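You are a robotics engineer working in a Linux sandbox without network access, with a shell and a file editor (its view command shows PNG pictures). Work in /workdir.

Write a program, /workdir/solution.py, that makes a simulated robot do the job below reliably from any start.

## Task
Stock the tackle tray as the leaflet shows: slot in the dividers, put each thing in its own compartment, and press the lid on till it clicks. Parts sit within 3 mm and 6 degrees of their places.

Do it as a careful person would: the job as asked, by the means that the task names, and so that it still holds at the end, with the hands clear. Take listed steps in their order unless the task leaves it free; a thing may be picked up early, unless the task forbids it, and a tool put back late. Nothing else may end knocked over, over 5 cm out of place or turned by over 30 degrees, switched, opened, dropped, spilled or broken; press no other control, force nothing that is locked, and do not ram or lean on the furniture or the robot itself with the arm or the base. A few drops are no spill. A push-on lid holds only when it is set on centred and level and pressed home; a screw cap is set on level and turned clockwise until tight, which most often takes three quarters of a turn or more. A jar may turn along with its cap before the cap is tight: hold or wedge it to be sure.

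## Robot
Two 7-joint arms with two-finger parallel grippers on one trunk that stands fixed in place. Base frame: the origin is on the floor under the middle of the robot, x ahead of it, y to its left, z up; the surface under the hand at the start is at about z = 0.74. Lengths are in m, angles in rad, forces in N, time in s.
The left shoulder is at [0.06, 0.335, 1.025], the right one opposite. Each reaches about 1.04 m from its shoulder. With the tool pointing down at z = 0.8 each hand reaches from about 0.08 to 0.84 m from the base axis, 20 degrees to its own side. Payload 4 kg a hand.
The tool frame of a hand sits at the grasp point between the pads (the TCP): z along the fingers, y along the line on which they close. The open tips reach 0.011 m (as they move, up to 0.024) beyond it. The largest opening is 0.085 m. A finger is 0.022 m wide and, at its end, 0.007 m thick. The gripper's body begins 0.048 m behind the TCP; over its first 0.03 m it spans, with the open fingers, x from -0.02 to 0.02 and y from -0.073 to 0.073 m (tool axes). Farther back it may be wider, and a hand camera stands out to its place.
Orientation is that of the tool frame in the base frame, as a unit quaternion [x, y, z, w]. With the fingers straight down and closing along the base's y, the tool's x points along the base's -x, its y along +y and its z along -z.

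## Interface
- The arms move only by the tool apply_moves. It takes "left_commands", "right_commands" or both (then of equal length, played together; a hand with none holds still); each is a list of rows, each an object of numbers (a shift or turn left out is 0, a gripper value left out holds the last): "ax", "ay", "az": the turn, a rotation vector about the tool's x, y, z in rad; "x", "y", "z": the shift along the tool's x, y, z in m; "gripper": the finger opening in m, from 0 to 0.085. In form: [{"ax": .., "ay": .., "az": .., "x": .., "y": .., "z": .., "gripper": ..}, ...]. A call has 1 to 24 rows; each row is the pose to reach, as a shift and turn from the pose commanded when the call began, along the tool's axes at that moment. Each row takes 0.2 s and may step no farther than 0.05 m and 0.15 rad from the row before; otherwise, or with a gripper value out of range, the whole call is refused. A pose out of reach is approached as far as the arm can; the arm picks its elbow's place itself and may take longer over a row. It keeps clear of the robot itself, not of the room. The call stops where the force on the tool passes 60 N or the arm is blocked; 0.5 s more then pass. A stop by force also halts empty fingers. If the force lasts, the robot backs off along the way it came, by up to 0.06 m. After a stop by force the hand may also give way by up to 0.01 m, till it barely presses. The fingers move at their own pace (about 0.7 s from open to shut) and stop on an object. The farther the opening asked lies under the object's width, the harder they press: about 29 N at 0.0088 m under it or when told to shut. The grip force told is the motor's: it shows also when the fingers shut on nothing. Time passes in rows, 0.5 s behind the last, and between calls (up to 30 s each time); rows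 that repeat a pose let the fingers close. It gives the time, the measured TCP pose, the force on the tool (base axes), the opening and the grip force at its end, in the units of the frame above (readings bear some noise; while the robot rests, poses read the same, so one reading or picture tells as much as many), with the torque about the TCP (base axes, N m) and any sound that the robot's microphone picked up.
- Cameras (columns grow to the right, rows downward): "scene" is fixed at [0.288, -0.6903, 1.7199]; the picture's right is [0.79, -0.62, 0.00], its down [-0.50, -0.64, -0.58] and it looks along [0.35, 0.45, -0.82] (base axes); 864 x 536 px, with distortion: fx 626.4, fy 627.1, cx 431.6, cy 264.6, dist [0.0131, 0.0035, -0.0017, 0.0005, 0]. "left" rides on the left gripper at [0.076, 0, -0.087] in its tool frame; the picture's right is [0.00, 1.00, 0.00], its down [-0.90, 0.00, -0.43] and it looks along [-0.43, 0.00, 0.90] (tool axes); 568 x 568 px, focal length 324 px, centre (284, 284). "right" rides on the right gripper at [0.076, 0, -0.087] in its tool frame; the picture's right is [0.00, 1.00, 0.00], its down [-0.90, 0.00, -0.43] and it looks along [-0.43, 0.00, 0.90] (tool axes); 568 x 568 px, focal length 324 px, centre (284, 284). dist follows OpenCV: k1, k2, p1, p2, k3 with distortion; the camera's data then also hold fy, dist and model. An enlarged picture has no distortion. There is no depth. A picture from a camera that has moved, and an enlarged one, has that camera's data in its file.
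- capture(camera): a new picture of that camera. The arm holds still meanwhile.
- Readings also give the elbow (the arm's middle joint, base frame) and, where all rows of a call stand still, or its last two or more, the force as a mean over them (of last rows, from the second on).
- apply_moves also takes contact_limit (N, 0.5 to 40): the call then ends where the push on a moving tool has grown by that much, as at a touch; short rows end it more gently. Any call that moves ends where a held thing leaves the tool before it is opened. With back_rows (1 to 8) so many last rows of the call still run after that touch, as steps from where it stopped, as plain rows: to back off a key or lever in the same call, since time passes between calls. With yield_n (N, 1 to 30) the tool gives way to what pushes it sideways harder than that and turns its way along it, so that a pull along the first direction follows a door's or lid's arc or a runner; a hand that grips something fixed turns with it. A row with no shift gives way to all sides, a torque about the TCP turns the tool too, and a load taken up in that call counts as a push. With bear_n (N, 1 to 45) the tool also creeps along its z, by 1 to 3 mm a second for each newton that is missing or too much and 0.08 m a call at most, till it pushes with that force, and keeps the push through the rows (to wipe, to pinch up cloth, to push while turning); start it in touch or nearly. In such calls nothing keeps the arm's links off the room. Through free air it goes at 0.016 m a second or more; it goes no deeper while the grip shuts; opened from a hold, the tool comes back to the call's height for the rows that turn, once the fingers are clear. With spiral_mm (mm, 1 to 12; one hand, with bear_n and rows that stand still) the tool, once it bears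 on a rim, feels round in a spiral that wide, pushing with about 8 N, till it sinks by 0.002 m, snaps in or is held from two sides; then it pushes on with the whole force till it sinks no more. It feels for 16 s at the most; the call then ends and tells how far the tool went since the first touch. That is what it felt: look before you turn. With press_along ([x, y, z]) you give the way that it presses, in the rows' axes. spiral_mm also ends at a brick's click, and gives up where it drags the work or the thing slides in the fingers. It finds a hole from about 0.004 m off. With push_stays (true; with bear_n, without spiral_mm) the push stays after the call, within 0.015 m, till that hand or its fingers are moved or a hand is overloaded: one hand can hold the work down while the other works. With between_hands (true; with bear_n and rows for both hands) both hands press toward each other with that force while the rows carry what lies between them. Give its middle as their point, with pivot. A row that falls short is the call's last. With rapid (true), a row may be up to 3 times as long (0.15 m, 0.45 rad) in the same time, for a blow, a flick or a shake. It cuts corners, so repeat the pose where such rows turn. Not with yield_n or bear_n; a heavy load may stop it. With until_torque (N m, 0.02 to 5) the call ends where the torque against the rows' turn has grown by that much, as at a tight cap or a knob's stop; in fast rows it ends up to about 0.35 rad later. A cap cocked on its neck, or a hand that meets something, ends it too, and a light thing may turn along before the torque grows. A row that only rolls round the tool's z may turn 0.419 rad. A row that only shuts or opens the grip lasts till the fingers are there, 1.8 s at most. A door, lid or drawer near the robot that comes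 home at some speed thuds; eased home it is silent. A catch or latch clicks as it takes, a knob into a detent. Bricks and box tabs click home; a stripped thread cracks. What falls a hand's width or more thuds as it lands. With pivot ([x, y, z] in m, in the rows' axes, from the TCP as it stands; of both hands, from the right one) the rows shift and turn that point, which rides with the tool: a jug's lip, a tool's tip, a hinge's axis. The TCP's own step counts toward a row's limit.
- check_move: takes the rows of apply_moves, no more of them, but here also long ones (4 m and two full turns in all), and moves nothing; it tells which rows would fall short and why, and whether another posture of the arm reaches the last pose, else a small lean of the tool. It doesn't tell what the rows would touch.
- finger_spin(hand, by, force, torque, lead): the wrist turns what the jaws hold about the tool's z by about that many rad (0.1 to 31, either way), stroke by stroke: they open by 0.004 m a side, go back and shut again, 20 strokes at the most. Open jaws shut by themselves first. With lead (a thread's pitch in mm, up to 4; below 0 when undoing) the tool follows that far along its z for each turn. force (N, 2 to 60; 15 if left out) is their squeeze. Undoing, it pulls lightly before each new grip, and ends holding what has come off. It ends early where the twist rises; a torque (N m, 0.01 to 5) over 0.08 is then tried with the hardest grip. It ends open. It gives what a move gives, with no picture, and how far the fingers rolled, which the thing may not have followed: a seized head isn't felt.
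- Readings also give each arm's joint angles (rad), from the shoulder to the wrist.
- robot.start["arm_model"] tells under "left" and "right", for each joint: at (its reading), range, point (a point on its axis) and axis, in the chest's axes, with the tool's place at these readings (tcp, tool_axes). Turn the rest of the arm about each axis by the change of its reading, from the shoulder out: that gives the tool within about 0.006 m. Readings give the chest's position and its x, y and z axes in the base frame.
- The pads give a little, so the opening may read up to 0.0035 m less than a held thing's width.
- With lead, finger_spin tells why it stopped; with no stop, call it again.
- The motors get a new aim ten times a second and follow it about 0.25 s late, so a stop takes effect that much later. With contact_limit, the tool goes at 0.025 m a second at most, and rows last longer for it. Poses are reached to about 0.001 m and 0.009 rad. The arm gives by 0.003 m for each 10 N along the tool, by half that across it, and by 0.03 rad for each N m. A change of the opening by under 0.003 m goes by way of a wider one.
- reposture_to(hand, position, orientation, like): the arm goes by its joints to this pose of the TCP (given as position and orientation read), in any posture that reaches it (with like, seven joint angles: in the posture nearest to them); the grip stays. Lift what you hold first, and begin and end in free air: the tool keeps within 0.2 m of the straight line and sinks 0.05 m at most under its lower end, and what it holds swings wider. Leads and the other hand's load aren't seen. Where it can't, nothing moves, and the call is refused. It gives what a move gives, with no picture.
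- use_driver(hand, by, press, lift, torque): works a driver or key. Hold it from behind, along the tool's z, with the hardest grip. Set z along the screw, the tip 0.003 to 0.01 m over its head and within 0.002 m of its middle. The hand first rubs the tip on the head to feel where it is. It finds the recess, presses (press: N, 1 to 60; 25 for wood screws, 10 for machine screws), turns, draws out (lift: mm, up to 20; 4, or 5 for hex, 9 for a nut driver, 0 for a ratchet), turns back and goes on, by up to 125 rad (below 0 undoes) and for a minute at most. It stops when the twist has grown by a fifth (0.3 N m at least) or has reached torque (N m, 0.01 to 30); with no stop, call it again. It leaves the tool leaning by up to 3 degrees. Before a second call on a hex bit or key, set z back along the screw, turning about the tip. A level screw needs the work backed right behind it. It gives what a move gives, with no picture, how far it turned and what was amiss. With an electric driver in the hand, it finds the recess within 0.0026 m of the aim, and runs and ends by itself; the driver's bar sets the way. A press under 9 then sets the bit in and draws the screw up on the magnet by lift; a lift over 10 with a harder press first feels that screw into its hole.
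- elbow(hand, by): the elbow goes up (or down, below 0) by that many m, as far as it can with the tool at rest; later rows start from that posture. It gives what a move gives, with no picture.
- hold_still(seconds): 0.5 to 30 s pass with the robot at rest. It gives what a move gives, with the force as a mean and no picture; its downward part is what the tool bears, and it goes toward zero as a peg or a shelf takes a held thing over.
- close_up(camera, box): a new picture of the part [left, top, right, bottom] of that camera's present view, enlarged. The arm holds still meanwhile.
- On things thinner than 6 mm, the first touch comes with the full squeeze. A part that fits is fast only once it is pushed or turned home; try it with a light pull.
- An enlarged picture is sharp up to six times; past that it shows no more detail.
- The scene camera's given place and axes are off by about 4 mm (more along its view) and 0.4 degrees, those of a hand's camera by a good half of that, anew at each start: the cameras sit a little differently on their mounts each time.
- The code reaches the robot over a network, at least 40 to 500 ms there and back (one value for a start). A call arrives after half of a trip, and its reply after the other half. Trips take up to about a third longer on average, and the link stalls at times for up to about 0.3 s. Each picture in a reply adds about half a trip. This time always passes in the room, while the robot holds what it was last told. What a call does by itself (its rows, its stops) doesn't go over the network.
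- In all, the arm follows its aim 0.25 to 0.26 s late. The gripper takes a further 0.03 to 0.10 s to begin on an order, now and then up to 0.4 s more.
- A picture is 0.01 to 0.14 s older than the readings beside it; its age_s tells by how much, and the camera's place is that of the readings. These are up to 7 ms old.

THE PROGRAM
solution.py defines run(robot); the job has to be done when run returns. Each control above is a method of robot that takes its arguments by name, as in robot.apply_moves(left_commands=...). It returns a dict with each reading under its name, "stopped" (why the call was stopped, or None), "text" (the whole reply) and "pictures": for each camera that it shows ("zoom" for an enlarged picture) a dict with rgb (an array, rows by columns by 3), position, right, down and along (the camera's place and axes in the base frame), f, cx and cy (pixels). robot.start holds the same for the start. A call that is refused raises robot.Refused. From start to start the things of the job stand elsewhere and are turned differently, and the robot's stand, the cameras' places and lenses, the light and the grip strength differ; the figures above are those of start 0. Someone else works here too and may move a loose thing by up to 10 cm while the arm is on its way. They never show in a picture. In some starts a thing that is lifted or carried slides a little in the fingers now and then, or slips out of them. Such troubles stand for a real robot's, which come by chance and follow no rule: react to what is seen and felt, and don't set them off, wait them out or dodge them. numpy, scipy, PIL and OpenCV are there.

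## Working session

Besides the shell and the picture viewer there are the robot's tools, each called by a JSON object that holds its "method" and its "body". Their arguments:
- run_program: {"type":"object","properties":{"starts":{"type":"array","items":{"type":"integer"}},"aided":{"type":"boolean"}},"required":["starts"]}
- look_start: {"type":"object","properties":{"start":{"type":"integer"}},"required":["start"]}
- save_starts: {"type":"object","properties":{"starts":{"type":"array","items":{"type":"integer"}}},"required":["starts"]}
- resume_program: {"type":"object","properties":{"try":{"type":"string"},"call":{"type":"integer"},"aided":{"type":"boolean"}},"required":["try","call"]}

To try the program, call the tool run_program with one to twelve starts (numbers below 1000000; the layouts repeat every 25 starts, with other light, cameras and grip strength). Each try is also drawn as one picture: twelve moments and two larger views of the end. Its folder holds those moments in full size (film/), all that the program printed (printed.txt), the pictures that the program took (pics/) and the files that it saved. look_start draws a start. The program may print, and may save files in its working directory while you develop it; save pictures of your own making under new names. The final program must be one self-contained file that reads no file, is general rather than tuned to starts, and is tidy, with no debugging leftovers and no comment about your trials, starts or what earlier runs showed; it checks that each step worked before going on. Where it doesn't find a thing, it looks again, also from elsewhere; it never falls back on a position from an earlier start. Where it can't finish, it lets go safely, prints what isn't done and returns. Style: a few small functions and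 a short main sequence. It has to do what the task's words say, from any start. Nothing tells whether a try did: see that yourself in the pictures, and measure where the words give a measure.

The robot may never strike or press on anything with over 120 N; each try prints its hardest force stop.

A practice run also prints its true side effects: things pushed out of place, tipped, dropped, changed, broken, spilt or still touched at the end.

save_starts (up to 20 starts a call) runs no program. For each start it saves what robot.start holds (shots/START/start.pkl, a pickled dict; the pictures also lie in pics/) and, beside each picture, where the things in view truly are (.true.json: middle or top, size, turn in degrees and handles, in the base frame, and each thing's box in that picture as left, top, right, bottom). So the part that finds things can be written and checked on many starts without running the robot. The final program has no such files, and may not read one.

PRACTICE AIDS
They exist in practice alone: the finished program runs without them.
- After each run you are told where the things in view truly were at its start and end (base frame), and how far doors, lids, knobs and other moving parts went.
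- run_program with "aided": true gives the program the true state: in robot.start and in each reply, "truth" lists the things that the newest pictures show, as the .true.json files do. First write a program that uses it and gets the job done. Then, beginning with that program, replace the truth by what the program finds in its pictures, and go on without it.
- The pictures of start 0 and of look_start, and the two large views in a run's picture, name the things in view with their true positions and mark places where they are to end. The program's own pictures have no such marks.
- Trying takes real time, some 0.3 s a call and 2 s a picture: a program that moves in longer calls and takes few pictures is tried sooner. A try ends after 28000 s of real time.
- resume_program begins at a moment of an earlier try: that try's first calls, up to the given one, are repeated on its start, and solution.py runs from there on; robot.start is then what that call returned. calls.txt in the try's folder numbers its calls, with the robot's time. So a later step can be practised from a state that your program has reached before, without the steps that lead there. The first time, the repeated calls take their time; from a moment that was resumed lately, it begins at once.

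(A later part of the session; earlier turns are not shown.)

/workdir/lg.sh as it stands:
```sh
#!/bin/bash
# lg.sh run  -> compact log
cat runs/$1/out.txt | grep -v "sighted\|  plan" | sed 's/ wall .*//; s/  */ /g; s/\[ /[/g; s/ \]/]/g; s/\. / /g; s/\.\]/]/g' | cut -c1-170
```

{"method": "run_program", "body": {"starts": [51,52,28,35,41,44,47,33,29,31,34,37]}}

```text
start 51: the program ran to its end; ended at 2707 s after 1170 calls; force stops 0; side effects: none; picture: runs/019_start51/film.png
truly, at the start (base frame, m): divider middle [0.57, -0.054, 0.767], turned 0.0 degrees; divider middle [0.57, -0.09, 0.767], turned 0.0 degrees; divider middle [0.57, -0.126, 0.767], turned 0.0 degrees; divider middle [0.57, -0.162, 0.767], turned 0.0 degrees; divider middle [0.57, -0.198, 0.767], turned 0.0 degrees; divider middle [0.57, -0.234, 0.767], turned 0.0 degrees; divider middle [0.57, -0.27, 0.767], turned 0.0 degrees; divider middle [0.57, -0.306, 0.767], turned 0.0 degrees; blue minnow lure middle [0.852, 0.137, 0.758], turned 94.0 degrees; pink minnow lure middle [0.812, 0.041, 0.758], turned 157.0 degrees; red crankbait middle [0.671, 0.148, 0.759], turned 65.0 degrees; yellow crankbait middle [0.685, 0.035, 0.759], turned 0.0 degrees; green crankbait middle [0.919, 0.092, 0.749], turned 83.0 degrees; round bobber middle [0.564, 0.199, 0.766], turned -153.0 degrees; round bobber middle [0.551, 0.249, 0.756], turned 178.0 degrees; bell sinker middle [0.535, 0.004, 0.762], turned 165.0 degrees
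truly, at the end (base frame, m): divider middle [0.676, -0.092, 0.771], turned 0.0 degrees; divider middle [0.675, -0.137, 0.771], turned 0.0 degrees; divider middle [0.736, -0.137, 0.771], turned 0.0 degrees; divider middle [0.675, -0.182, 0.771], turned 0.0 degrees; divider middle [0.797, -0.182, 0.771], turned 0.0 degrees; divider middle [0.675, -0.227, 0.771], turned 0.0 degrees; divider middle [0.736, -0.227, 0.771], turned 0.0 degrees; divider middle [0.675, -0.271, 0.771], turned 0.0 degrees; blue minnow lure middle [0.562, 0.014, 0.758], turned -90.0 degrees; pink minnow lure middle [0.626, 0.027, 0.757], turned -76.0 degrees; red crankbait middle [0.737, -0.093, 0.763], turned -91.0 degrees; yellow crankbait middle [0.738, -0.181, 0.763], turned -87.0 degrees; green crankbait middle [0.934, 0.092, 0.749], turned 85.0 degrees; round bobber middle [0.676, -0.069, 0.77], turned 118.0 degrees; round bobber middle [0.675, -0.115, 0.77], turned 27.0 degrees; bell sinker middle [0.676, -0.162, 0.766], turned 105.0 degrees

start 52: the program ran to its end; ended at 1760 s after 938 calls; force stops 0; side effects: minnow pink is still touched; picture: runs/019_start52/film.png
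truly, at the start (base frame, m): divider middle [0.57, -0.104, 0.767], turned 0.0 degrees; divider middle [0.57, -0.14, 0.767], turned 0.0 degrees; divider middle [0.57, -0.176, 0.767], turned 0.0 degrees; divider middle [0.57, -0.212, 0.767], turned 0.0 degrees; divider middle [0.57, -0.248, 0.767], turned 0.0 degrees; divider middle [0.57, -0.284, 0.767], turned 0.0 degrees; divider middle [0.57, -0.32, 0.767], turned 0.0 degrees; divider middle [0.57, -0.356, 0.767], turned 0.0 degrees; blue minnow lure middle [0.874, 0.081, 0.755], turned -164.0 degrees; pink minnow lure middle [0.813, -0.025, 0.758], turned 8.0 degrees; red crankbait middle [0.619, 0.213, 0.749], turned 61.0 degrees; yellow crankbait middle [0.532, -0.048, 0.759], turned 168.0 degrees; green crankbait middle [0.608, -0.055, 0.759], turned 78.0 degrees; round bobber middle [0.619, 0.051, 0.766], turned 85.0 degrees; round bobber middle [0.81, 0.035, 0.766], turned -64.0 degrees; bell sinker middle [0.913, 0.027, 0.752], turned 52.0 degrees
truly, at the end (base frame, m): divider middle [0.676, -0.147, 0.771], turned 1.0 degrees; divider middle [0.677, -0.192, 0.771], turned 1.0 degrees; divider middle [0.738, -0.191, 0.771], turned 1.0 degrees; divider middle [0.678, -0.282, 0.771], turned 0.0 degrees; divider middle [0.677, -0.237, 0.771], turned 0.0 degrees; divider middle [0.799, -0.235, 0.771], turned 1.0 degrees; divider middle [0.738, -0.281, 0.771], turned 1.0 degrees; divider middle [0.678, -0.327, 0.771], turned 1.0 degrees; blue minnow lure middle [0.875, 0.081, 0.754], turned -163.0 degrees; pink minnow lure middle [0.782, -0.071, 0.826], turned -90.0 degrees; red crankbait middle [0.737, -0.147, 0.763], turned -89.0 degrees; yellow crankbait middle [0.737, -0.236, 0.763], turned -89.0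 degrees; green crankbait middle [0.739, -0.325, 0.763], turned -89.0 degrees; round bobber middle [0.675, -0.125, 0.77], turned -51.0 degrees; round bobber middle [0.678, -0.165, 0.77], turned 63.0 degrees; bell sinker middle [0.676, -0.214, 0.766], turned -83.0 degrees

start 28: the program ran to its end; ended at 1252 s after 643 calls; force stops 0; side effects: none; picture: runs/019_start28/film.png
truly, at the start (base frame, m): divider middle [0.47, -0.004, 0.767], turned 0.0 degrees; divider middle [0.47, -0.04, 0.767], turned 0.0 degrees; divider middle [0.47, -0.076, 0.767], turned 0.0 degrees; divider middle [0.47, -0.112, 0.767], turned 0.0 degrees; divider middle [0.47, -0.148, 0.767], turned 0.0 degrees; divider middle [0.47, -0.184, 0.767], turned 0.0 degrees; divider middle [0.47, -0.22, 0.767], turned 0.0 degrees; divider middle [0.47, -0.256, 0.767], turned 0.0 degrees; blue minnow lure middle [0.736, 0.141, 0.758], turned -54.0 degrees; pink minnow lure middle [0.536, 0.072, 0.758], turned 68.0 degrees; red crankbait middle [0.627, 0.292, 0.752], turned -83.0 degrees; yellow crankbait middle [0.73, 0.259, 0.759], turned -114.0 degrees; green crankbait middle [0.539, 0.311, 0.749], turned 32.0 degrees; round bobber middle [0.415, 0.232, 0.766], turned 47.0 degrees; round bobber middle [0.47, 0.231, 0.766], turned -24.0 degrees; bell sinker middle [0.663, 0.162, 0.762], turned -12.0 degrees
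truly, at the end (base frame, m): divider middle [0.57, -0.041, 0.771], turned 0.0 degrees; divider middle [0.57, -0.086, 0.771], turned 0.0 degrees; divider middle [0.631, -0.086, 0.771], turned 0.0 degrees; divider middle [0.571, -0.131, 0.771], turned 0.0 degrees; divider middle [0.692, -0.13, 0.771], turned 0.0 degrees; divider middle [0.57, -0.175, 0.771], turned 0.0 degrees; divider middle [0.632, -0.175, 0.771], turned 1.0 degrees; divider middle [0.57, -0.22, 0.771], turned 0.0 degrees; blue minnow lure middle [0.692, -0.06, 0.762], turned -90.0 degrees; pink minnow lure middle [0.691, -0.197, 0.762], turned -90.0 degrees; red crankbait middle [0.63, -0.04, 0.763], turned -91.0 degrees; yellow crankbait middle [0.631, -0.129, 0.763], turned -90.0 degrees; green crankbait middle [0.632, -0.218, 0.763], turned -90.0 degrees; round bobber middle [0.569, -0.018, 0.77], turned 137.0 degrees; round bobber middle [0.57, -0.063, 0.77], turned -143.0 degrees; bell sinker middle [0.572, -0.153, 0.766], turned 93.0 degrees

start 35: the program ran to its end; ended at 1543 s after 755 calls; force stops 0; side effects: none; picture: runs/019_start35/film.png
truly, at the start (base frame, m): divider middle [0.47, -0.004, 0.767], turned 0.0 degrees; divider middle [0.47, -0.04, 0.767], turned 0.0 degrees; divider middle [0.47, -0.076, 0.767], turned 0.0 degrees; divider middle [0.47, -0.112, 0.767], turned 0.0 degrees; divider middle [0.47, -0.148, 0.767], turned 0.0 degrees; divider middle [0.47, -0.184, 0.767], turned 0.0 degrees; divider middle [0.47, -0.22, 0.767], turned 0.0 degrees; divider middle [0.47, -0.256, 0.767], turned 0.0 degrees; blue minnow lure middle [0.725, 0.097, 0.758], turned 56.0 degrees; pink minnow lure middle [0.52, 0.3, 0.753], turned 91.0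 degrees; red crankbait middle [0.734, 0.259, 0.759], turned 116.0 degrees; yellow crankbait middle [0.427, 0.033, 0.759], turned 180.0 degrees; green crankbait middle [0.418, 0.288, 0.749], turned -165.0 degrees; round bobber middle [0.572, 0.131, 0.766], turned 30.0 degrees; round bobber middle [0.611, 0.302, 0.753], turned 155.0 degrees; bell sinker middle [0.622, 0.101, 0.762], turned -119.0 degrees
truly, at the end (base frame, m): divider middle [0.57, -0.042, 0.771], turned 0.0 degrees; divider middle [0.57, -0.087, 0.771], turned 0.0 degrees; divider middle [0.63, -0.087, 0.771], turned 0.0 degrees; divider middle [0.57, -0.132, 0.771], turned 0.0 degrees; divider middle [0.691, -0.132, 0.771], turned 0.0 degrees; divider middle [0.57, -0.176, 0.771], turned -1.0 degrees; divider middle [0.63, -0.176, 0.771], turned 0.0 degrees; divider middle [0.57, -0.221, 0.771], turned 0.0 degrees; blue minnow lure middle [0.692, -0.062, 0.762], turned -90.0 degrees; pink minnow lure middle [0.69, -0.197, 0.762], turned -91.0 degrees; red crankbait middle [0.63, -0.041, 0.763], turned -90.0 degrees; yellow crankbait middle [0.63, -0.131, 0.763], turned -90.0 degrees; green crankbait middle [0.63, -0.221, 0.763], turned -91.0 degrees; round bobber middle [0.57, -0.02, 0.77], turned -135.0 degrees; round bobber middle [0.57, -0.063, 0.77], turned 169.0 degrees; bell sinker middle [0.57, -0.154, 0.766], turned -59.0 degrees

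start 41: the program ran to its end; ended at 446 s after 237 calls; force stops 0; side effects: none; picture: runs/019_start41/film.png
truly, at the start (base frame, m): divider middle [0.52, -0.154, 0.767], turned 0.0 degrees; divider middle [0.52, -0.19, 0.767], turned 0.0 degrees; divider middle [0.52, -0.226, 0.767], turned 0.0 degrees; divider middle [0.52, -0.262, 0.767], turned 0.0 degrees; divider middle [0.52, -0.298, 0.767], turned 0.0 degrees; divider middle [0.52, -0.334, 0.767], turned 0.0 degrees; divider middle [0.52, -0.37, 0.767], turned 0.0 degrees; divider middle [0.52, -0.406, 0.767], turned 0.0 degrees; blue minnow lure middle [0.67, 0.09, 0.758], turned 94.0 degrees; pink minnow lure middle [0.732, -0.091, 0.758], turned -30.0 degrees; red crankbait middle [0.496, -0.06, 0.759], turned -160.0 degrees; yellow crankbait middle [0.561, 0.168, 0.749], turned -158.0 degrees; green crankbait middle [0.829, 0.0, 0.749], turned -117.0 degrees; round bobber middle [0.737, 0.137, 0.756], turned -163.0 degrees; round bobber middle [0.48, 0.143, 0.754], turned 22.0 degrees; bell sinker middle [0.604, 0.115, 0.762], turned -179.0 degrees
truly, at the end (base frame, m): divider middle [0.625, -0.189, 0.771], turned 0.0 degrees; divider middle [0.625, -0.234, 0.771], turned 0.0 degrees; divider middle [0.685, -0.234, 0.771], turned 0.0 degrees; divider middle [0.524, -0.266, 0.763], turned -5.0 degrees; divider middle [0.625, -0.279, 0.771], turned 0.0 degrees; divider middle [0.746, -0.279, 0.771], turned 0.0 degrees; divider middle [0.625, -0.324, 0.771], turned 0.0 degrees; divider middle [0.685, -0.324, 0.771], turned 0.0 degrees; blue minnow lure middle [0.67, 0.09, 0.758], turned 94.0 degrees; pink minnow lure middle [0.732, -0.091, 0.758], turned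 -30.0 degrees; red crankbait middle [0.496, -0.06, 0.759], turned -160.0 degrees; yellow crankbait middle [0.561, 0.168, 0.749], turned -158.0 degrees; green crankbait middle [0.829, 0.0, 0.749], turned -117.0 degrees; round bobber middle [0.737, 0.137, 0.756], turned -163.0 degrees; round bobber middle [0.48, 0.143, 0.754], turned 22.0 degrees; bell sinker middle [0.604, 0.115, 0.762], turned -179.0 degrees

start 44: the program ran to its end; ended at 794 s after 408 calls; force stops 0; side effects: none; picture: runs/019_start44/film.png
truly, at the start (base frame, m): divider middle [0.52, -0.054, 0.767], turned 0.0 degrees; divider middle [0.52, -0.09, 0.767], turned 0.0 degrees; divider middle [0.52, -0.126, 0.767], turned 0.0 degrees; divider middle [0.52, -0.162, 0.767], turned 0.0 degrees; divider middle [0.52, -0.198, 0.767], turned 0.0 degrees; divider middle [0.52, -0.234, 0.767], turned 0.0 degrees; divider middle [0.52, -0.27, 0.767], turned 0.0 degrees; divider middle [0.52, -0.306, 0.767], turned 0.0 degrees; blue minnow lure middle [0.697, 0.016, 0.758], turned 31.0 degrees; pink minnow lure middle [0.848, 0.157, 0.748], turned -60.0 degrees; red crankbait middle [0.584, 0.076, 0.759], turned -6.0 degrees; yellow crankbait middle [0.556, 0.252, 0.749], turned 102.0 degrees; green crankbait middle [0.672, 0.258, 0.749], turned -22.0 degrees; round bobber middle [0.783, 0.049, 0.766], turned 170.0 degrees; round bobber middle [0.78, 0.209, 0.766], turned 28.0 degrees; bell sinker middle [0.432, 0.12, 0.749], turned 120.0 degrees
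truly, at the end (base frame, m): divider middle [0.623, -0.096, 0.771], turned 0.0 degrees; divider middle [0.623, -0.14, 0.771], turned 0.0 degrees; divider middle [0.684, -0.14, 0.771], turned 0.0 degrees; divider middle [0.623, -0.185, 0.771], turned 0.0 degrees; divider middle [0.745, -0.184, 0.771], turned 1.0 degrees; divider middle [0.624, -0.23, 0.771], turned 1.0 degrees; divider middle [0.685, -0.23, 0.771], turned 1.0 degrees; divider middle [0.625, -0.275, 0.771], turned 1.0 degrees; blue minnow lure middle [0.697, 0.016, 0.758], turned 31.0 degrees; pink minnow lure middle [0.848, 0.157, 0.748], turned -60.0 degrees; red crankbait middle [0.584, 0.076, 0.759], turned -6.0 degrees; yellow crankbait middle [0.556, 0.252, 0.749], turned 102.0 degrees; green crankbait middle [0.672, 0.258, 0.749], turned -22.0 degrees; round bobber middle [0.783, 0.049, 0.766], turned 170.0 degrees; round bobber middle [0.78, 0.209, 0.766], turned 28.0 degrees; bell sinker middle [0.432, 0.12, 0.749], turned 120.0 degrees

start 47: the program ran to its end; ended at 837 s after 400 calls; force stops 0; side effects: none; picture: runs/019_start47/film.png
truly, at the start (base frame, m): divider middle [0.47, -0.104, 0.767], turned 0.0 degrees; divider middle [0.47, -0.14, 0.767], turned 0.0 degrees; divider middle [0.47, -0.176, 0.767], turned 0.0 degrees; divider middle [0.47, -0.212, 0.767], turned 0.0 degrees; divider middle [0.47, -0.248, 0.767], turned 0.0 degrees; divider middle [0.47, -0.284, 0.767], turned 0.0 degrees; divider middle [0.47, -0.32, 0.767], turned 0.0 degrees; divider middle [0.47, -0.356, 0.767], turned 0.0 degrees; blue minnow lure middle [0.793, 0.014, 0.751], turned -158.0 degrees; pink minnow lure middle [0.635, -0.026, 0.758], turned 135.0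 degrees; red crankbait middle [0.715, 0.159, 0.759], turned -81.0 degrees; yellow crankbait middle [0.597, 0.138, 0.759], turned 121.0 degrees; green crankbait middle [0.52, 0.118, 0.759], turned -17.0 degrees; round bobber middle [0.662, 0.1, 0.766], turned -36.0 degrees; round bobber middle [0.418, -0.051, 0.766], turned 83.0 degrees; bell sinker middle [0.785, 0.099, 0.752], turned -27.0 degrees
truly, at the end (base frame, m): divider middle [0.571, -0.14, 0.771], turned 0.0 degrees; divider middle [0.572, -0.186, 0.771], turned 0.0 degrees; divider middle [0.633, -0.185, 0.771], turned 0.0 degrees; divider middle [0.572, -0.231, 0.771], turned 0.0 degrees; divider middle [0.693, -0.23, 0.771], turned 0.0 degrees; divider middle [0.572, -0.275, 0.771], turned 0.0 degrees; divider middle [0.632, -0.275, 0.771], turned 0.0 degrees; divider middle [0.572, -0.32, 0.771], turned 0.0 degrees; blue minnow lure middle [0.794, 0.013, 0.751], turned -158.0 degrees; pink minnow lure middle [0.635, -0.026, 0.758], turned 135.0 degrees; red crankbait middle [0.715, 0.159, 0.759], turned -81.0 degrees; yellow crankbait middle [0.597, 0.138, 0.759], turned 121.0 degrees; green crankbait middle [0.52, 0.118, 0.759], turned -17.0 degrees; round bobber middle [0.662, 0.1, 0.766], turned -36.0 degrees; round bobber middle [0.418, -0.051, 0.766], turned 83.0 degrees; bell sinker middle [0.554, 0.05, 0.762], turned -84.0 degrees

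start 33: the program ran to its end; ended at 1765 s after 838 calls; force stops 0; side effects: minnow pink is still touched; picture: runs/019_start33/film.png
truly, at the start (base frame, m): divider middle [0.52, -0.004, 0.767], turned 0.0 degrees; divider middle [0.52, -0.04, 0.767], turned 0.0 degrees; divider middle [0.52, -0.076, 0.767], turned 0.0 degrees; divider middle [0.52, -0.112, 0.767], turned 0.0 degrees; divider middle [0.52, -0.148, 0.767], turned 0.0 degrees; divider middle [0.52, -0.184, 0.767], turned 0.0 degrees; divider middle [0.52, -0.22, 0.767], turned 0.0 degrees; divider middle [0.52, -0.256, 0.767], turned 0.0 degrees; blue minnow lure middle [0.744, 0.098, 0.758], turned 17.0 degrees; pink minnow lure middle [0.548, 0.312, 0.748], turned 27.0 degrees; red crankbait middle [0.549, 0.09, 0.759], turned 13.0 degrees; yellow crankbait middle [0.572, 0.211, 0.759], turned -28.0 degrees; green crankbait middle [0.638, 0.274, 0.758], turned -90.0 degrees; round bobber middle [0.647, 0.131, 0.766], turned 124.0 degrees; round bobber middle [0.536, 0.146, 0.766], turned 149.0 degrees; bell sinker middle [0.707, 0.253, 0.762], turned -102.0 degrees
truly, at the end (base frame, m): divider middle [0.619, -0.046, 0.771], turned 0.0 degrees; divider middle [0.68, -0.091, 0.771], turned 0.0 degrees; divider middle [0.741, -0.135, 0.771], turned 0.0 degrees; blue minnow lure middle [0.619, 0.055, 0.758], turned -92.0 degrees; pink minnow lure middle [0.706, 0.034, 0.827], turned -89.0 degrees; red crankbait middle [0.681, -0.046, 0.763], turned -90.0 degrees; round bobber middle [0.618, -0.022, 0.77], turned -160.0 degrees; round bobber middle [0.62, -0.069, 0.77], turned 45.0 degrees; bell sinker middle [0.619, -0.114, 0.766], turned -137.0 degrees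; tray lid middle [0.647, -0.485, 0.763], turned -106.0 degrees; tackle tray middle [0.68, -0.136, 0.77], turned -90.0 degrees; sorting board middle [0.635, -0.13, 0.751], turned -90.0 degrees; tackle tray leaflet middle [0.967, -0.115, 0.873], turned -94.0 degrees; teal t-shirt middle [0.819, 0.455, 0.751], its own corners (two of the hem, then the upper outer ends) [[0.843, 0.335, 0.753], [0.778, 0.337, 0.749], [0.749, 0.423, 0.749], [0.892, 0.422, 0.751]], the middle of its top edge [0.822, 0.33, 0.748], 27% lying open

start 29: the program ran to its end; ended at 1866 s after 855 calls; force stops 0; side effects: crank green is still touched; picture: runs/019_start29/film.png
truly, at the start (base frame, m): divider middle [0.57, -0.104, 0.767], turned 0.0 degrees; divider middle [0.57, -0.14, 0.767], turned 0.0 degrees; divider middle [0.57, -0.176, 0.767], turned 0.0 degrees; divider middle [0.57, -0.212, 0.767], turned 0.0 degrees; divider middle [0.57, -0.248, 0.767], turned 0.0 degrees; divider middle [0.57, -0.284, 0.767], turned 0.0 degrees; divider middle [0.57, -0.32, 0.767], turned 0.0 degrees; divider middle [0.57, -0.356, 0.767], turned 0.0 degrees; blue minnow lure middle [0.893, 0.122, 0.747], turned 92.0 degrees; pink minnow lure middle [0.774, -0.003, 0.758], turned 93.0 degrees; red crankbait middle [0.772, 0.136, 0.759], turned 64.0 degrees; yellow crankbait middle [0.673, 0.069, 0.759], turned 103.0 degrees; green crankbait middle [0.676, 0.15, 0.759], turned 58.0 degrees; round bobber middle [0.849, 0.002, 0.766], turned 95.0 degrees; round bobber middle [0.517, 0.054, 0.766], turned -112.0 degrees; bell sinker middle [0.741, 0.196, 0.752], turned 8.0 degrees
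truly, at the end (base frame, m): divider middle [0.667, -0.144, 0.771], turned 0.0 degrees; divider middle [0.667, -0.189, 0.771], turned 0.0 degrees; divider middle [0.728, -0.189, 0.771], turned 0.0 degrees; divider middle [0.668, -0.234, 0.771], turned 0.0 degrees; divider middle [0.668, -0.279, 0.771], turned 0.0 degrees; divider middle [0.728, -0.278, 0.771], turned 0.0 degrees; divider middle [0.667, -0.324, 0.771], turned 0.0 degrees; blue minnow lure middle [0.893, 0.122, 0.747], turned 92.0 degrees; pink minnow lure middle [0.652, -0.029, 0.758], turned -122.0 degrees; red crankbait middle [0.728, -0.143, 0.763], turned -90.0 degrees; yellow crankbait middle [0.728, -0.233, 0.763], turned -90.0 degrees; green crankbait middle [0.718, -0.011, 0.823], turned -40.0 degrees; round bobber middle [0.667, -0.122, 0.77], turned -9.0 degrees; round bobber middle [0.667, -0.167, 0.77], turned 143.0 degrees; bell sinker middle [0.667, -0.256, 0.766], turned -66.0 degrees; bell sinker middle [0.667, -0.213, 0.766], turned -90.0 degrees

start 31: the program ran to its end; ended at 1817 s after 890 calls; force stops 0; side effects: none; picture: runs/019_start31/film.png
truly, at the start (base frame, m): divider middle [0.47, -0.154, 0.767], turned 0.0 degrees; divider middle [0.47, -0.19, 0.767], turned 0.0 degrees; divider middle [0.47, -0.226, 0.767], turned 0.0 degrees; divider middle [0.47, -0.262, 0.767], turned 0.0 degrees; divider middle [0.47, -0.298, 0.767], turned 0.0 degrees; divider middle [0.47, -0.334, 0.767], turned 0.0 degrees; divider middle [0.47, -0.37, 0.767], turned 0.0 degrees; divider middle [0.47, -0.406, 0.767], turned 0.0 degrees; blue minnow lure middle [0.506, -0.008, 0.758], turned 17.0 degrees; pink minnow lure middle [0.747, -0.031,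 0.758], turned -13.0 degrees; red crankbait middle [0.668, -0.111, 0.759], turned 0.0 degrees; yellow crankbait middle [0.681, 0.118, 0.759], turned 101.0 degrees; green crankbait middle [0.621, 0.103, 0.759], turned -119.0 degrees; round bobber middle [0.397, 0.152, 0.756], turned -65.0 degrees; round bobber middle [0.473, 0.159, 0.756], turned 1.0 degrees; bell sinker middle [0.467, 0.043, 0.762], turned 163.0 degrees
truly, at the end (base frame, m): divider middle [0.573, -0.188, 0.771], turned -2.0 degrees; divider middle [0.571, -0.233, 0.771], turned -2.0 degrees; divider middle [0.632, -0.234, 0.771], turned -2.0 degrees; divider middle [0.57, -0.278, 0.771], turned -2.0 degrees; divider middle [0.692, -0.281, 0.771], turned -2.0 degrees; divider middle [0.569, -0.323, 0.771], turned -1.0 degrees; divider middle [0.63, -0.324, 0.771], turned -2.0 degrees; divider middle [0.569, -0.367, 0.771], turned -2.0 degrees; blue minnow lure middle [0.693, -0.212, 0.762], turned -92.0 degrees; pink minnow lure middle [0.691, -0.347, 0.762], turned -92.0 degrees; red crankbait middle [0.632, -0.187, 0.763], turned -91.0 degrees; yellow crankbait middle [0.63, -0.28, 0.763], turned -91.0 degrees; green crankbait middle [0.628, -0.368, 0.763], turned -89.0 degrees; round bobber middle [0.573, -0.166, 0.77], turned 69.0 degrees; round bobber middle [0.572, -0.21, 0.77], turned 165.0 degrees; bell sinker middle [0.568, -0.299, 0.766], turned -31.0 degrees

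start 34: the program ran to its end; ended at 1658 s after 787 calls; force stops 0; side effects: none; picture: runs/019_start34/film.png
truly, at the start (base frame, m): divider middle [0.52, -0.154, 0.767], turned 0.0 degrees; divider middle [0.52, -0.19, 0.767], turned 0.0 degrees; divider middle [0.52, -0.226, 0.767], turned 0.0 degrees; divider middle [0.52, -0.262, 0.767], turned 0.0 degrees; divider middle [0.52, -0.298, 0.767], turned 0.0 degrees; divider middle [0.52, -0.334, 0.767], turned 0.0 degrees; divider middle [0.52, -0.37, 0.767], turned 0.0 degrees; divider middle [0.52, -0.406, 0.767], turned 0.0 degrees; blue minnow lure middle [0.721, 0.075, 0.758], turned 65.0 degrees; pink minnow lure middle [0.833, 0.039, 0.748], turned 77.0 degrees; red crankbait middle [0.585, 0.055, 0.759], turned -5.0 degrees; yellow crankbait middle [0.611, -0.069, 0.759], turned 108.0 degrees; green crankbait middle [0.722, -0.066, 0.759], turned -81.0 degrees; round bobber middle [0.669, 0.162, 0.756], turned 129.0 degrees; round bobber middle [0.528, -0.113, 0.766], turned 159.0 degrees; bell sinker middle [0.567, 0.131, 0.752], turned 45.0 degrees
truly, at the end (base frame, m): divider middle [0.622, -0.189, 0.771], turned 0.0 degrees; divider middle [0.622, -0.234, 0.771], turned 0.0 degrees; divider middle [0.683, -0.234, 0.771], turned 0.0 degrees; divider middle [0.622, -0.279, 0.771], turned 0.0 degrees; divider middle [0.743, -0.28, 0.771], turned 0.0 degrees; divider middle [0.622, -0.324, 0.771], turned -1.0 degrees; divider middle [0.682, -0.324, 0.771], turned 0.0 degrees; divider middle [0.621, -0.368, 0.771], turned -1.0 degrees; blue minnow lure middle [0.744, -0.211, 0.762], turned -91.0 degrees; pink minnow lure middle [0.742, -0.345, 0.762], turned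 -91.0 degrees; red crankbait middle [0.683, -0.188, 0.763], turned -91.0 degrees; yellow crankbait middle [0.682, -0.277, 0.763], turned -90.0 degrees; green crankbait middle [0.682, -0.367, 0.763], turned -90.0 degrees; round bobber middle [0.621, -0.21, 0.77], turned -21.0 degrees; round bobber middle [0.623, -0.166, 0.77], turned 9.0 degrees; bell sinker middle [0.621, -0.302, 0.766], turned -135.0 degrees

start 37: the program ran to its end; ended at 927 s after 463 calls; force stops 0; side effects: none; picture: runs/019_start37/film.png
truly, at the start (base frame, m): divider middle [0.47, -0.004, 0.767], turned 0.0 degrees; divider middle [0.47, -0.04, 0.767], turned 0.0 degrees; divider middle [0.47, -0.076, 0.767], turned 0.0 degrees; divider middle [0.47, -0.112, 0.767], turned 0.0 degrees; divider middle [0.47, -0.148, 0.767], turned 0.0 degrees; divider middle [0.47, -0.184, 0.767], turned 0.0 degrees; divider middle [0.47, -0.22, 0.767], turned 0.0 degrees; divider middle [0.47, -0.256, 0.767], turned 0.0 degrees; blue minnow lure middle [0.72, 0.148, 0.758], turned -90.0 degrees; pink minnow lure middle [0.782, 0.228, 0.748], turned -67.0 degrees; red crankbait middle [0.81, 0.135, 0.749], turned -175.0 degrees; yellow crankbait middle [0.659, 0.108, 0.759], turned 111.0 degrees; green crankbait middle [0.427, 0.283, 0.749], turned -7.0 degrees; round bobber middle [0.584, 0.135, 0.766], turned -29.0 degrees; round bobber middle [0.63, 0.263, 0.766], turned 155.0 degrees; bell sinker middle [0.497, 0.317, 0.752], turned 101.0 degrees
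truly, at the end (base frame, m): divider middle [0.563, -0.065, 0.771], turned 10.0 degrees; divider middle [0.571, -0.109, 0.771], turned 10.0 degrees; divider middle [0.63, -0.098, 0.771], turned 10.0 degrees; divider middle [0.578, -0.153, 0.771], turned 10.0 degrees; divider middle [0.698, -0.132, 0.771], turned 10.0 degrees; divider middle [0.586, -0.197, 0.771], turned 10.0 degrees; divider middle [0.646, -0.187, 0.771], turned 10.0 degrees; divider middle [0.594, -0.241, 0.771], turned 10.0 degrees; blue minnow lure middle [0.72, 0.148, 0.758], turned -90.0 degrees; pink minnow lure middle [0.783, 0.228, 0.748], turned -67.0 degrees; red crankbait middle [0.81, 0.135, 0.749], turned -175.0 degrees; yellow crankbait middle [0.659, 0.108, 0.759], turned 111.0 degrees; green crankbait middle [0.427, 0.283, 0.749], turned -7.0 degrees; round bobber middle [0.584, 0.135, 0.766], turned -29.0 degrees; round bobber middle [0.63, 0.263, 0.766], turned 155.0 degrees; bell sinker middle [0.497, 0.317, 0.752], turned 101.0 degrees
```

```bash
cd /workdir; for r in runs/019*; do echo "== $r"; grep -E "Trouble|Traceback|Error|ABORT|END|Not done|stocked|BLOCKED|HEARD|RIBS|REPOSTURE" $r/out.txt | sed 's/  */ /g; s/ at \[.*\] t/ t/; s/ cpu.*//' | cut -c1-130; done
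```

```text
== runs/019_start28
 HEARD ['heard: snap'] 1239.5
The tray is stocked and its lid has clicked on.
END wall 2145
== runs/019_start29
Trouble: the right arm fell short. t 951.5
Trouble: the right arm fell short. t 1014.3
Trouble: the right arm fell short. t 1074.3
Trouble: the right arm fell short. t 1135.2
Trouble: the pink minnow has moved. t 1468.7
Trouble: the right arm fell short. t 1535.4
Trouble: the right arm fell short. t 1619.6
Trouble: the right arm fell short. t 1680.5
Trouble: the right arm fell short. t 1743.5
Trouble: the right arm fell short. t 1805.0
Trouble: the right arm fell short. t 1865.4
ABORT
END wall 3075
== runs/019_start31
Trouble: the swivel pot has moved. t 407.3
 RIBS [72] [0.57, 0.57, 0.57, 0.35, 0.44, 0.0, 0.44]
Trouble: the tray is not where it was. t 479.7
 RIBS [78] [0.69, 0.69, 0.69, 0.48, 0.52, 0.0, 0.52]
Trouble: what was held slipped out. t 715.1
 HEARD ['heard: snap'] 1804.1
The tray is stocked and its lid has clicked on.
END wall 3044
== runs/019_start33
Trouble: what was held slipped out. t 580.3
Trouble: the first sinker has moved. t 647.9
Trouble: the right arm fell short. t 935.0
Trouble: the right arm fell short. t 1211.3
Trouble: the right arm fell short. t 1574.2
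Trouble: the right arm fell short. t 1622.3
Trouble: the right arm fell short. t 1669.9
Trouble: the right arm fell short. t 1718.8
Trouble: the right arm fell short. t 1764.6
ABORT
END wall 3006
== runs/019_start34
Trouble: what was held slipped out. t 284.8
 HEARD ['heard: snap'] 1644.5
The tray is stocked and its lid has clicked on.
END wall 2725
== runs/019_start35
 RIBS [49] [0.75, 0.75, 0.75, 0.75, 0.75, 0.75, 0.75]
 RIBS [129] [0.75, 0.75, 0.75, 0.5, 0.22, 0.5, 0.22]
Trouble: the fingers met something. t 1144.2
 RIBS [196] [0.72, 0.72, 0.72, 0.72, 0.72, 0.72, 0.72]
 HEARD ['heard: snap'] 1529.4
The tray is stocked and its lid has clicked on.
END wall 2621
== runs/019_start37
Trouble: what was held slipped out. t 428.4
Trouble: the fingers took no proper hold. t 808.6
Trouble: the fingers took no proper hold. t 856.5
ABORT
END wall 1568
== runs/019_start41
Trouble: what was held slipped out. t 178.8
Trouble: no divider was found. t 343.9
Trouble: no divider was found. t 371.5
Trouble: no divider was found. t 399.8
Trouble: no divider was found. t 428.0
Not done: 1 of the dividers, the tackle and the lid.
END wall 751
== runs/019_start44
 RIBS [37] [0.75, 0.75, 0.75, 0.75, 0.75, 0.75, 0.75]
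Trouble: what was held slipped out. t 351.2
Trouble: what was held slipped out. t 421.2
ABORT
END wall 1498
== runs/019_start47
 RIBS [64] [0.57, 0.57, 0.57, 0.33, 0.48, 0.0, 0.48]
Trouble: the tray is not where it was. t 373.2
 RIBS [70] [0.71, 0.71, 0.71, 0.48, 0.5, 0.05, 0.5]
ABORT
END wall 1545
== runs/019_start51
Trouble: what was held slipped out. t 210.2
Trouble: the swivel pot has moved. t 444.2
Trouble: the right arm fell short. t 950.8
Trouble: the right arm fell short. t 1002.5
Trouble: the right arm fell short. t 1056.0
Trouble: the right arm fell short. t 1104.7
Trouble: what was held slipped out. t 1380.4
Trouble: the left arm fell short. t 1911.6
ABORT
END wall 4206
== runs/019_start52
 BLOCKED [-4.67 1.37 38.56] []
 BLOCKED [-6.32 2.42 38.89] []
Trouble: the right arm fell short. t 935.8
Trouble: the right arm fell short. t 997.0
Trouble: the right arm fell short. t 1254.8
Trouble: the right arm fell short. t 1296.6
Trouble: the right arm fell short. t 1461.6
Trouble: the right arm fell short. t 1502.5
Trouble: the right arm fell short. t 1549.3
Trouble: the right arm fell short. t 1590.8
Trouble: the right arm fell short. t 1631.1
Trouble: the right arm fell short. t 1670.2
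Trouble: the right arm fell short. t 1714.8
Trouble: the right arm fell short. t 1760.3
ABORT
END wall 3070
```

```bash
cd /workdir && ./lg.sh 019_start33 | sed -n '/leaflet/,$p' | cut -c1-200 | head -120
```

```text
 leaflet 0.19500000000000006 0.23800000000000002 [60, 61, 62, 63]
swivel pot 10 0 t 359
 inspect right [64, 65] [447.2 -56.7 755.7] [-7.51 -21.7 50.37] tilt 22 moved [0.36 0.19 -2.07] [0.91 1.12 0.9 1.14]
 move right 0.9 0.047 pick [437 -58 780] [6 0 -23] put [623 -248 792] [-90 0 -1]
 track [66] [-0.03 0.06 -0.67 -0.39 -0.07 0.59] [0.84 0.98]
 took 32.5 [0.19 -0.59 -0.5 2.98 -0.46 -5.76] [0.2 0.2 0.1]
 track [68, 69] [0.09 -0.58 0.64 -1.44 -0.51 0.37] [0.77 0.72 0.57 0.61]
 laid [0.38 0.05 -0.58] [0.7 -0.1 -0.7] 32.5 []
 released 0.037 0.0372
swivel pot 10 1 t 441
 inspect right [70, 71] [627.5 -248.2 765.1] [0.3 0.13 53.76] tilt 0 moved [4.98 -0.39 0.08] [0.91 1.11 0.87 1.15]
 error 4.6 0.3 [-0.31 -4.63 0.08 0.3 -0.12 -36.29]
 drag right -1.4 0.0165 [628 -248 800] [90 0 0] [-4.63 0.31 0] 0.0 [-0.33 -0.56 0.23] [0.5 0 0.8]
 dragged [0.03 0.09 0.3] [0.8 -0.3 2.3]
swivel pot 10 2 t 469
 inspect right [72, 73] [620.7 -249.1 766.1] [0.22 -0.52 51.18] tilt 1 moved [-6.75 -0.94 1] [0.89 1.11 0.9 1.08]
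 error 2.5 0.5 [-1.2 2.21 1.08 -0.2 -0.52 -38.82]
split shot pot 10 0 t 479
 inspect right [74, 75] [515.6 36.6 760] [-0.04 -0.24 82.84] tilt 0 moved [0.72 5.2 3.45] [0.4 0.92 0.8 0.92]
 move right 0.6 0.047 pick [516 37 787] [30 0 0] put [623 -203 792] [-90 -0 0]
 track [76] [-1.24 1.09 0.3 -0.1 0.54 0.09] [0.71 0.9]
 took 32.7 [-0.29 1.21 -0.05 -4.9 2.83 -0.34] [-1 -0.1 0]
 track [78, 79] [-0.43 -0.07 1.31 -0.66 0.79 -0.49] [0.3 0.67 0.45 0.68]
 laid [-0.07 -0.86 -1.76] [0 -0.1 0] 32.4 []
 released 0.037 0.0371
split shot pot 10 1 t 532
 inspect right [80, 81] [621.9 -204.6 764.2] [-0.07 0.06 86.62] tilt 0 moved [-0.55 -1.63 -0.78] [0.54 1.02 0.6 1.02]
 error 1.8 0.1 [-1.63 0.86 -0.78 -0 0.08 -3.38]
second sinker 10 0 t 542
 inspect left [82, 83] [706.7 252.3 761.6] [-2.65 5 129.13] tilt 5 moved [1.39 -4.61 9.68] [0.75 0.86 0.74 0.69]
 move left 2.3 0.034 pick [705 257 777] [107 0 17] put [622 -154 779] [90 -1 13]
 track [84] [-0.02 -0.05 -0.11 0.46 -0.29 -0.01] [0.6 0.83]
 took 19.9 [0.31 0.45 0.13 -1.08 -0.39 0.89] [-0.4 0 1]
Trouble: what was held slipped out at [632.5 137.3 845.6] [679.8 -432.4 996.1] t 580.3
second sinker 10 1 t 580
 inspect right [87, 88] [637.9 125.8 763.7] [87.21 154.77 -3.42] tilt 177 moved [4.27 -7.17 3.71] [-0.27 0.55 -0.38 0.52]
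 leaflet 0.19500000000000006 0.23800000000000002 [89]
second sinker 10 2 t 615
 inspect left [90, 91] [673 234.3 760.4] [-56.39 -115.43 68.47] tilt 115 moved [0.46 -0.5 0.79] [1.08 0.78 1.1 0.8]
first sinker 10 0 t 630
 inspect left [92, 93] [830.5 207.3 751.2] [-0.4 0.89 -29.24] tilt 1 moved [-1.18 -0.83 0.26] [0.82 0.91 0.69 0.9]
 move left 4.0 0.028 pick [826 206 767] [15 0 -17] put [623 -108 780] [-90 -0 -18]
 track [94] [-0.98 0.03 0.06 0.02 0.1 0.06] [-0.82 0.28]
Trouble: the first sinker has moved at [817.4 203.3 795] [680.7 -432.5 995.4] t 647.9
first sinker 10 1 t 648
 inspect left [97, 98] [801.6 193.2 749.3] [113.68 19.07 37.78] tilt 112 moved [-28.85 -14.12 -1.92] [0.24 0.19 0.13 0.25]
 leaflet 0.19500000000000006 0.23800000000000002 [99]
 leaflet 0.19500000000000006 0.23700000000000002 [100, 101, 102, 103, 104, 105, 106, 107]
first sinker 10 2 t 713
 inspect left [108, 109] [842.7 150.5 751] [0.25 0.09 104.62] tilt 0 moved [-0.34 -0.17 -0.51] [0.65 0.91 0.76 0.86]
second bobber 10 0 t 738
 inspect left [110, 111] [535.4 145.4 764.3] [-0.95 0.17 -126.16] tilt 1 moved [-0.9 -1.01 -4.92] [1.01 1.14 1.02 1.15]
 move right 0.6 0.043 pick [535 145 781] [15 0 0] put [623 -68 785] [-90 0 -1]
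 track [112] [-0.75 0.09 -0.77 -0.25 0.34 0.02] [0.91 1.01]
 took 27.7 [-1.3 1.28 -0.95 2.5 -3.7 1.81] [0 -0.2 -0.1]
 track [114, 115] [-0.4 1.14 -0.74 -0.17 0.7 -0.14] [0.8 0.63 0.61 0.5]
 laid [0.27 0.18 -0.79] [0.6 -0.2 0.4] 27.3 []
 released 0.03 0.0301
second bobber 10 1 t 791
 inspect right [116, 117] [624.4 -67.9 768.2] [1.39 1.41 -47.71] tilt 2 moved [1.98 0.36 -0.19] [1.01 1.06 1.01 1.09]
 error 1.1 1.9 [0.43 -1.06 -0.19 2.48 0.01 -137.58]
first bobber 10 0 t 800
 inspect right [118, 119] [647 130.1 765] [0.18 2.32 29.34] tilt 2 moved [-2.04 -1.24 -4.32] [0.99 1.1 1 1.14]
 move left 0.7 0.043 pick [647 130 782] [15 0 0] put [623 -24 785] [90 -0 -2]
 track [120] [0.83 0.32 1.03 -0.04 -0.43 -0.05] [0.9 1.05]
 took 27.4 [-0.06 -1.11 -0.62 1.72 2.24 2.99] [0.9 0.7 0.2]
 track [122, 123] [-0.62 0.55 0.51 0.59 -0.23 0.5] [0.8 0.63 0.53 0.39]
 laid [0.19 -0.42 1.21] [-0.2 -0.2 -0.2] 27.4 []
 released 0.03 0.0301
first bobber 10 1 t 848
 inspect right [124, 125] [622.8 -21.5 767.7] [0.21 -2.11 127.59] tilt 2 moved [0.18 1.27 -0.67] [0.98 1.06 1.01 1.09]
 error 2.0 1.7 [1.99 -0.11 -0.67 -1.1 -1.35 37.62]
green crankbait 10 0 t 863
 inspect left [126, 127] [645.7 293.1 753] [21.63 40.46 100.2] tilt 40 moved [11.45 18 1.36] [0.49 0.91 0.42 0.95]
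 move left 8.1 0.04 pick [645 309 769] [-73 -11 -6] put [614 53 777] [-90 11 0]
 track [128] [0.2 0.06 0.13 -0.1 -0.17 -0.51] [0.54 1]
 took 23.1 [-0.55 0.41 -0.81 -1.15 5.86 3.04] [-0.5 0.5 0.8]
 staged False [0.52 0.98 2.51] [-0.3 0 0.4] 23.1 []
 released 0.034 0.0338
green crankbait 10 1 t 901
 inspect right [129, 130] [613.6 40.1 760.1] [-0.03 -0.08 90.69] tilt 0 moved [-4.5 -0.4 -0.98] [0.55 1.1 0.63 1.04]
 move right 0.8 0.04 pick [614 54 778] [-89 -3 0] put [684 -213 781] [-90 -3 -0]
 track [131] [-0.28 -0.02 -0.18 -0.01 -0.09 -0.02] [0.63 1.02]
 took 25.5 [-0.06 -0.04 0.26 1.92 -0.23 -2.15] [0 0.7 0.5]
 short ['right hand out of reach, approached as far as the arm can: row 4 (row 4: joint 4 at its end (1 is at the shoulder); short by 0.012 m and 0.0 rad)'] [0.515, 1.384
Trouble: the right arm fell short at [420.2 569.7 981.4] [672.1 30.7 847.9] t 935.0
green crankbait 10 2 t 935
 released 0.0404 0.0408
 inspect right [134, 135] [613.4 40.7 759.8] [0.41 -0.19 90.74] tilt 0 moved [-0.2 0.57 -0.24] [0.61 1.03 0.56 1.09]
 move right 0.7 0.04 pick [613 54 778] [-89 0 0] put [683 -212 781] [-90 0 -0]
 track [136] [-0.49 0.03 0.38 -0.01 -0.36 0.06] [0.67 1.05]
 took 25.7 [-0.51 0.36 0.53 -1.46 7.06 -1.3] [0.6 1 0.5]
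 track [138, 139] [0.3 0.27 -0.11 0.25 1.28 1.15] [0.67 0.82 0.37 0.44]
 laid [1.04 0.14 0.92] [-0.1 -0.1 0.5] 25.7 []
 released 0.028 0.0277
green crankbait 10 3 t 1000
 inspect right [140, 141] [684.1 -225.8 763.2] [-0.63 -0.29 89.87] tilt 1 moved [1 -0.47 0.21] [0.68 1.02 0.73 1.04]
 error 0.5 0.7 [-0.51 -0.01 0.21 -0.59 0.22 -0.24]
yellow crankbait 10 0 t 1009
 inspect left [142, 143] [572.1 209.7 760] [-0.06 0.37 152.65] tilt 0 moved [-0.57 -0.8 3.52] [0.9 1.07 0.71 1.09]
 move right 1.9 0.04 pick [559 214 778] [-27 9 0] put [681 -122 781] [-90 9 0]
 track [144] [-0.18 0.03 0.27 -0.08 -0.5 -0.43] [0.73 1.01]
 took 25.0 [1.1 -0.37 -0.5 0.45 0.02 -5.89] [0.5 -0.2 0.5]
 track [146, 147] [-0.31 0.66 0.11 -0.26 0.76 -0.17] [0.66 0.79 0.42 0.46]
 laid [-0.04 0.23 4.87] [0.8 0.4 0.1] 25.0 []
 released 0.028 0.0277
yellow crankbait 10 1 t 1064
 inspect right [148, 149] [678.7 -135.4 764] [0.29 -0.1 90.51] tilt 0 moved [-4.7 0.1 1.03] [0.77 1.04 0.79 1.05]
 error 1.5 0.3 [0.45 1.42 1.03 0.12 -0.24 0.07]
red crankbait 10 0 t 1074
 inspect right [150, 151] [550.6 89.5 759.9] [0.25 -0.32 -167.11] tilt 0 moved [0.03 3.89 9.34] [0.76 1.09 0.41 1.03]
 move right 0.6 0.04 pick [537 87 778] [13 0 0] put [679 -32 781] [-90 0 0]
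 track [152] [0.21 0.28 -0.38 0.06 0.25 0.19] [0.57 0.97]
 took 25.7 [-0.65 -0.02 -1.57 5.74 2.66 2.56] [-0.7 0.7 0.3]
 track [154, 155] [0.1 -0.19 -0.55 0.64 0.8 1.28] [0.63 0.89 0.46 0.63]
 laid [1.03 -0.74 0.29] [-0.1 0.6 1.2] 25.7 []
 released 0.028 0.028
red crankbait 10 1 t 1122
 inspect right [156, 157] [680.3 -47.5 763.5] [0.15 0.32 89.86] tilt 0 moved [0.86 -1.49 0.46] [0.7 1.04 0.74 1.06]
 error 1.7 0.6 [-1.46 -0.88 0.46 0.3 0.11 -0.53]
```

```bash
cd /workdir && for s in 29 33 51 52; do echo == $s; grep -B6 -A1 "  short" runs/019_start$s/out.txt | grep -E "move |short|took" | sed 's/  */ /g; s/\[ /[/g; s/ \]/]/g; s/\. / /g; s/\.\]/]/g; s/hand out of reach, approached as far as the arm can//' | cut -c1-260 | head -12; done
```

```text
== 29
 move right 2.3 0.04 pick [666 137 778] [58 -6 -11] put [730 -306 782] [-90 -5 -12]
 took 25.7 [-1.68 0.67 -0.77 1.79 -1.93 -0.19] [0 -0.4 -0.7]
 short ['right : row 14 (row 14: joint 4 at its end (1 is at the shoulder); short by 0.005 m and 0.07 rad)'] [0.543, 1.377, 0.232, 0.037, -0.148, 1.716, -0.915]
Trouble: the right arm fell short at [420 570.1 978.4] [696.8 23.4 844.5] t 951.5
 move right 2.9 0.04 pick [667 135 777] [58 0 -17] put [729 -305 780] [-90 0 -18]
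 took 25.8 [0.65 1.05 0.1 3.4 -4.29 0.54] [0.8 -0.1 0.4]
 short ['right : row 17 (row 17: joint 4 at its end (1 is at the shoulder); short by 0.01 m and 0.122 rad)'] [0.548, 1.375, 0.908, 0.037, -0.78, 1.738, -1.129]
Trouble: the right arm fell short at [418.9 570.6 976.7] [704.3 4.9 843.8] t 1014.3
 move right 2.9 0.04 pick [668 135 777] [58 3 -17] put [728 -305 781] [-90 3 -17]
 took 25.4 [1.06 0.58 0.37 7.39 -0.15 -3.59] [-0.2 -0.6 0.1]
 short ['right : row 20 (row 20: joint 4 at its end (1 is at the shoulder); short by 0.009 m and 0.122 rad)'] [0.539, 1.381, 1.196, 0.031, -1.005, 1.763, -1.47]
Trouble: the right arm fell short at [420.2 569.9 976.7] [713.1 -23.6 843.6] t 1074.3
== 33
 move right 0.8 0.04 pick [614 54 778] [-89 -3 0] put [684 -213 781] [-90 -3 -0]
 took 25.5 [-0.06 -0.04 0.26 1.92 -0.23 -2.15] [0 0.7 0.5]
 short ['right : row 4 (row 4: joint 4 at its end (1 is at the shoulder); short by 0.012 m and 0.0 rad)'] [0.515, 1.384, -0.347, 0.031, 0.316, 1.77, -2.105]
Trouble: the right arm fell short at [420.2 569.7 981.4] [672.1 30.7 847.9] t 935.0
 move right 0.8 0.033 pick [552 80 776] [-90 3 0] put [741 -199 779] [-90 2 0]
 took 18.4 [-1.09 0.18 0.34 -0.51 1.41 -1.54] [-0.3 0.1 0.2]
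 short ['right : row 6 (row 6: joint 4 at its end (1 is at the shoulder); short by 0.007 m and 0.0 rad)'] [0.534, 1.377, -0.084, 0.038, 0.108, 1.689, -2.1]
Trouble: the right arm fell short at [419.6 570.9 980.2] [694.7 40.1 846.9] t 1211.3
 move right 0.9 0.033 pick [541 78 775] [-90 0 0] put [742 -199 779] [-90 -0 -2]
 took 18.1 [-0.52 -0.44 0.87 0.01 2.83 -3.75] [-0.6 -0.2 -0.4]
 short ['right : row 7 (row 7: joint 4 at its end (1 is at the shoulder); short by 0.035 m and 0.017 rad)'] [0.565, 1.368, 0.592, 0.04, -0.574, 1.749, -2.114]
Trouble: the right arm fell short at [422.9 570.5 978.7] [674.9 45.9 845.5] t 1574.2
== 51
 move right 1.0 0.04 pick [671 34 778] [-1 3 -6] put [737 -166 781] [-90 3 -6]
 took 25.8 [-0.28 -0.83 -0.48 4.25 -8.14 7.37] [0 0.3 0.6]
 short ['right : row 11 (row 11: joint 4 at its end (1 is at the shoulder); short by 0.004 m and 0.052 rad)'] [0.497, 1.375, 0.178, 0.038, -0.094, 1.691, -1.614]
Trouble: the right arm fell short at [421.3 570.6 980.8] [718.1 -2.5 845.4] t 950.8
 move right 1.0 0.04 pick [671 37 777] [-0 3 -6] put [737 -165 781] [-90 3 -6]
 took 25.6 [1.59 0.25 0.48 0.37 -0.02 0.99] [-0.3 -0.4 -0.1]
 short ['right : row 11 (row 11: joint 4 at its end (1 is at the shoulder); short by 0.005 m and 0.07 rad)'] [0.51, 1.374, 0.466, 0.04, -0.374, 1.7, -1.602]
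Trouble: the right arm fell short at [421.3 570.6 980.8] [715.7 -0.7 843.4] t 1002.5
 move right 1.5 0.04 pick [672 37 778] [-1 3 -6] put [737 -165 781] [-90 2 -6]
 took 25.4 [0.52 -0.87 -1.31 -0.87 -0.4 2.29] [-0.3 0.3 0]
 short ['right : row 11 (row 11: joint 4 at its end (1 is at the shoulder); short by 0.005 m and 0.07 rad)'] [0.515, 1.374, 0.988, 0.033, -0.904, 1.714, -1.6]
Trouble: the right arm fell short at [421.3 570.6 980.8] [717.2 -0.8 844.4] t 1056.0
== 52
 move right 0.8 0.04 pick [544 -50 778] [168 0 0] put [738 -221 781] [-89 -2 -3]
 took 25.5 [0.15 0.7 -2.07 5.75 -2.64 5.99] [-0.1 -0.3 0.2]
 short ['right : row 9 (row 9: joint 4 at its end (1 is at the shoulder); short by 0.005 m and 0.07 rad)'] [0.389, 1.372, 0.283, 0.044, -0.253, 1.758, -1.716]
Trouble: the right arm fell short at [416 572 974.5] [725.1 -69.5 844.7] t 935.8
 move right 0.8 0.04 pick [545 -51 778] [168 0 0] put [738 -221 781] [-89 -1 -3]
 took 25.5 [0.37 1.24 -0.91 3.77 -2.41 4.57] [-1 0 0.5]
 short ['right : row 10 (row 10: joint 4 at its end (1 is at the shoulder); short by 0.007 m and 0.14 rad)'] [0.405, 1.372, 0.672, 0.035, -0.62, 1.765, -1.785]
Trouble: the right arm fell short at [416 572 974.5] [728 -68.8 845.1] t 997.0
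 move right 2.4 0.033 pick [603 -18 777] [-90 6 0] put [797 -298 781] [-89 8 -2]
 took 18.3 [-0.22 0.48 -0.32 -0.93 0.27 1.32] [-0.2 -0.2 0.4]
 short ['right : row 8 (row 8: joint 4 at its end (1 is at the shoulder); short by 0.02 m and 0.0 rad)'] [0.408, 1.374, 1.276, 0.037, -1.194, 1.635, -1.929]
Trouble: the right arm fell short at [420.8 572.2 981.7] [775.5 -68.1 847] t 1254.8
```

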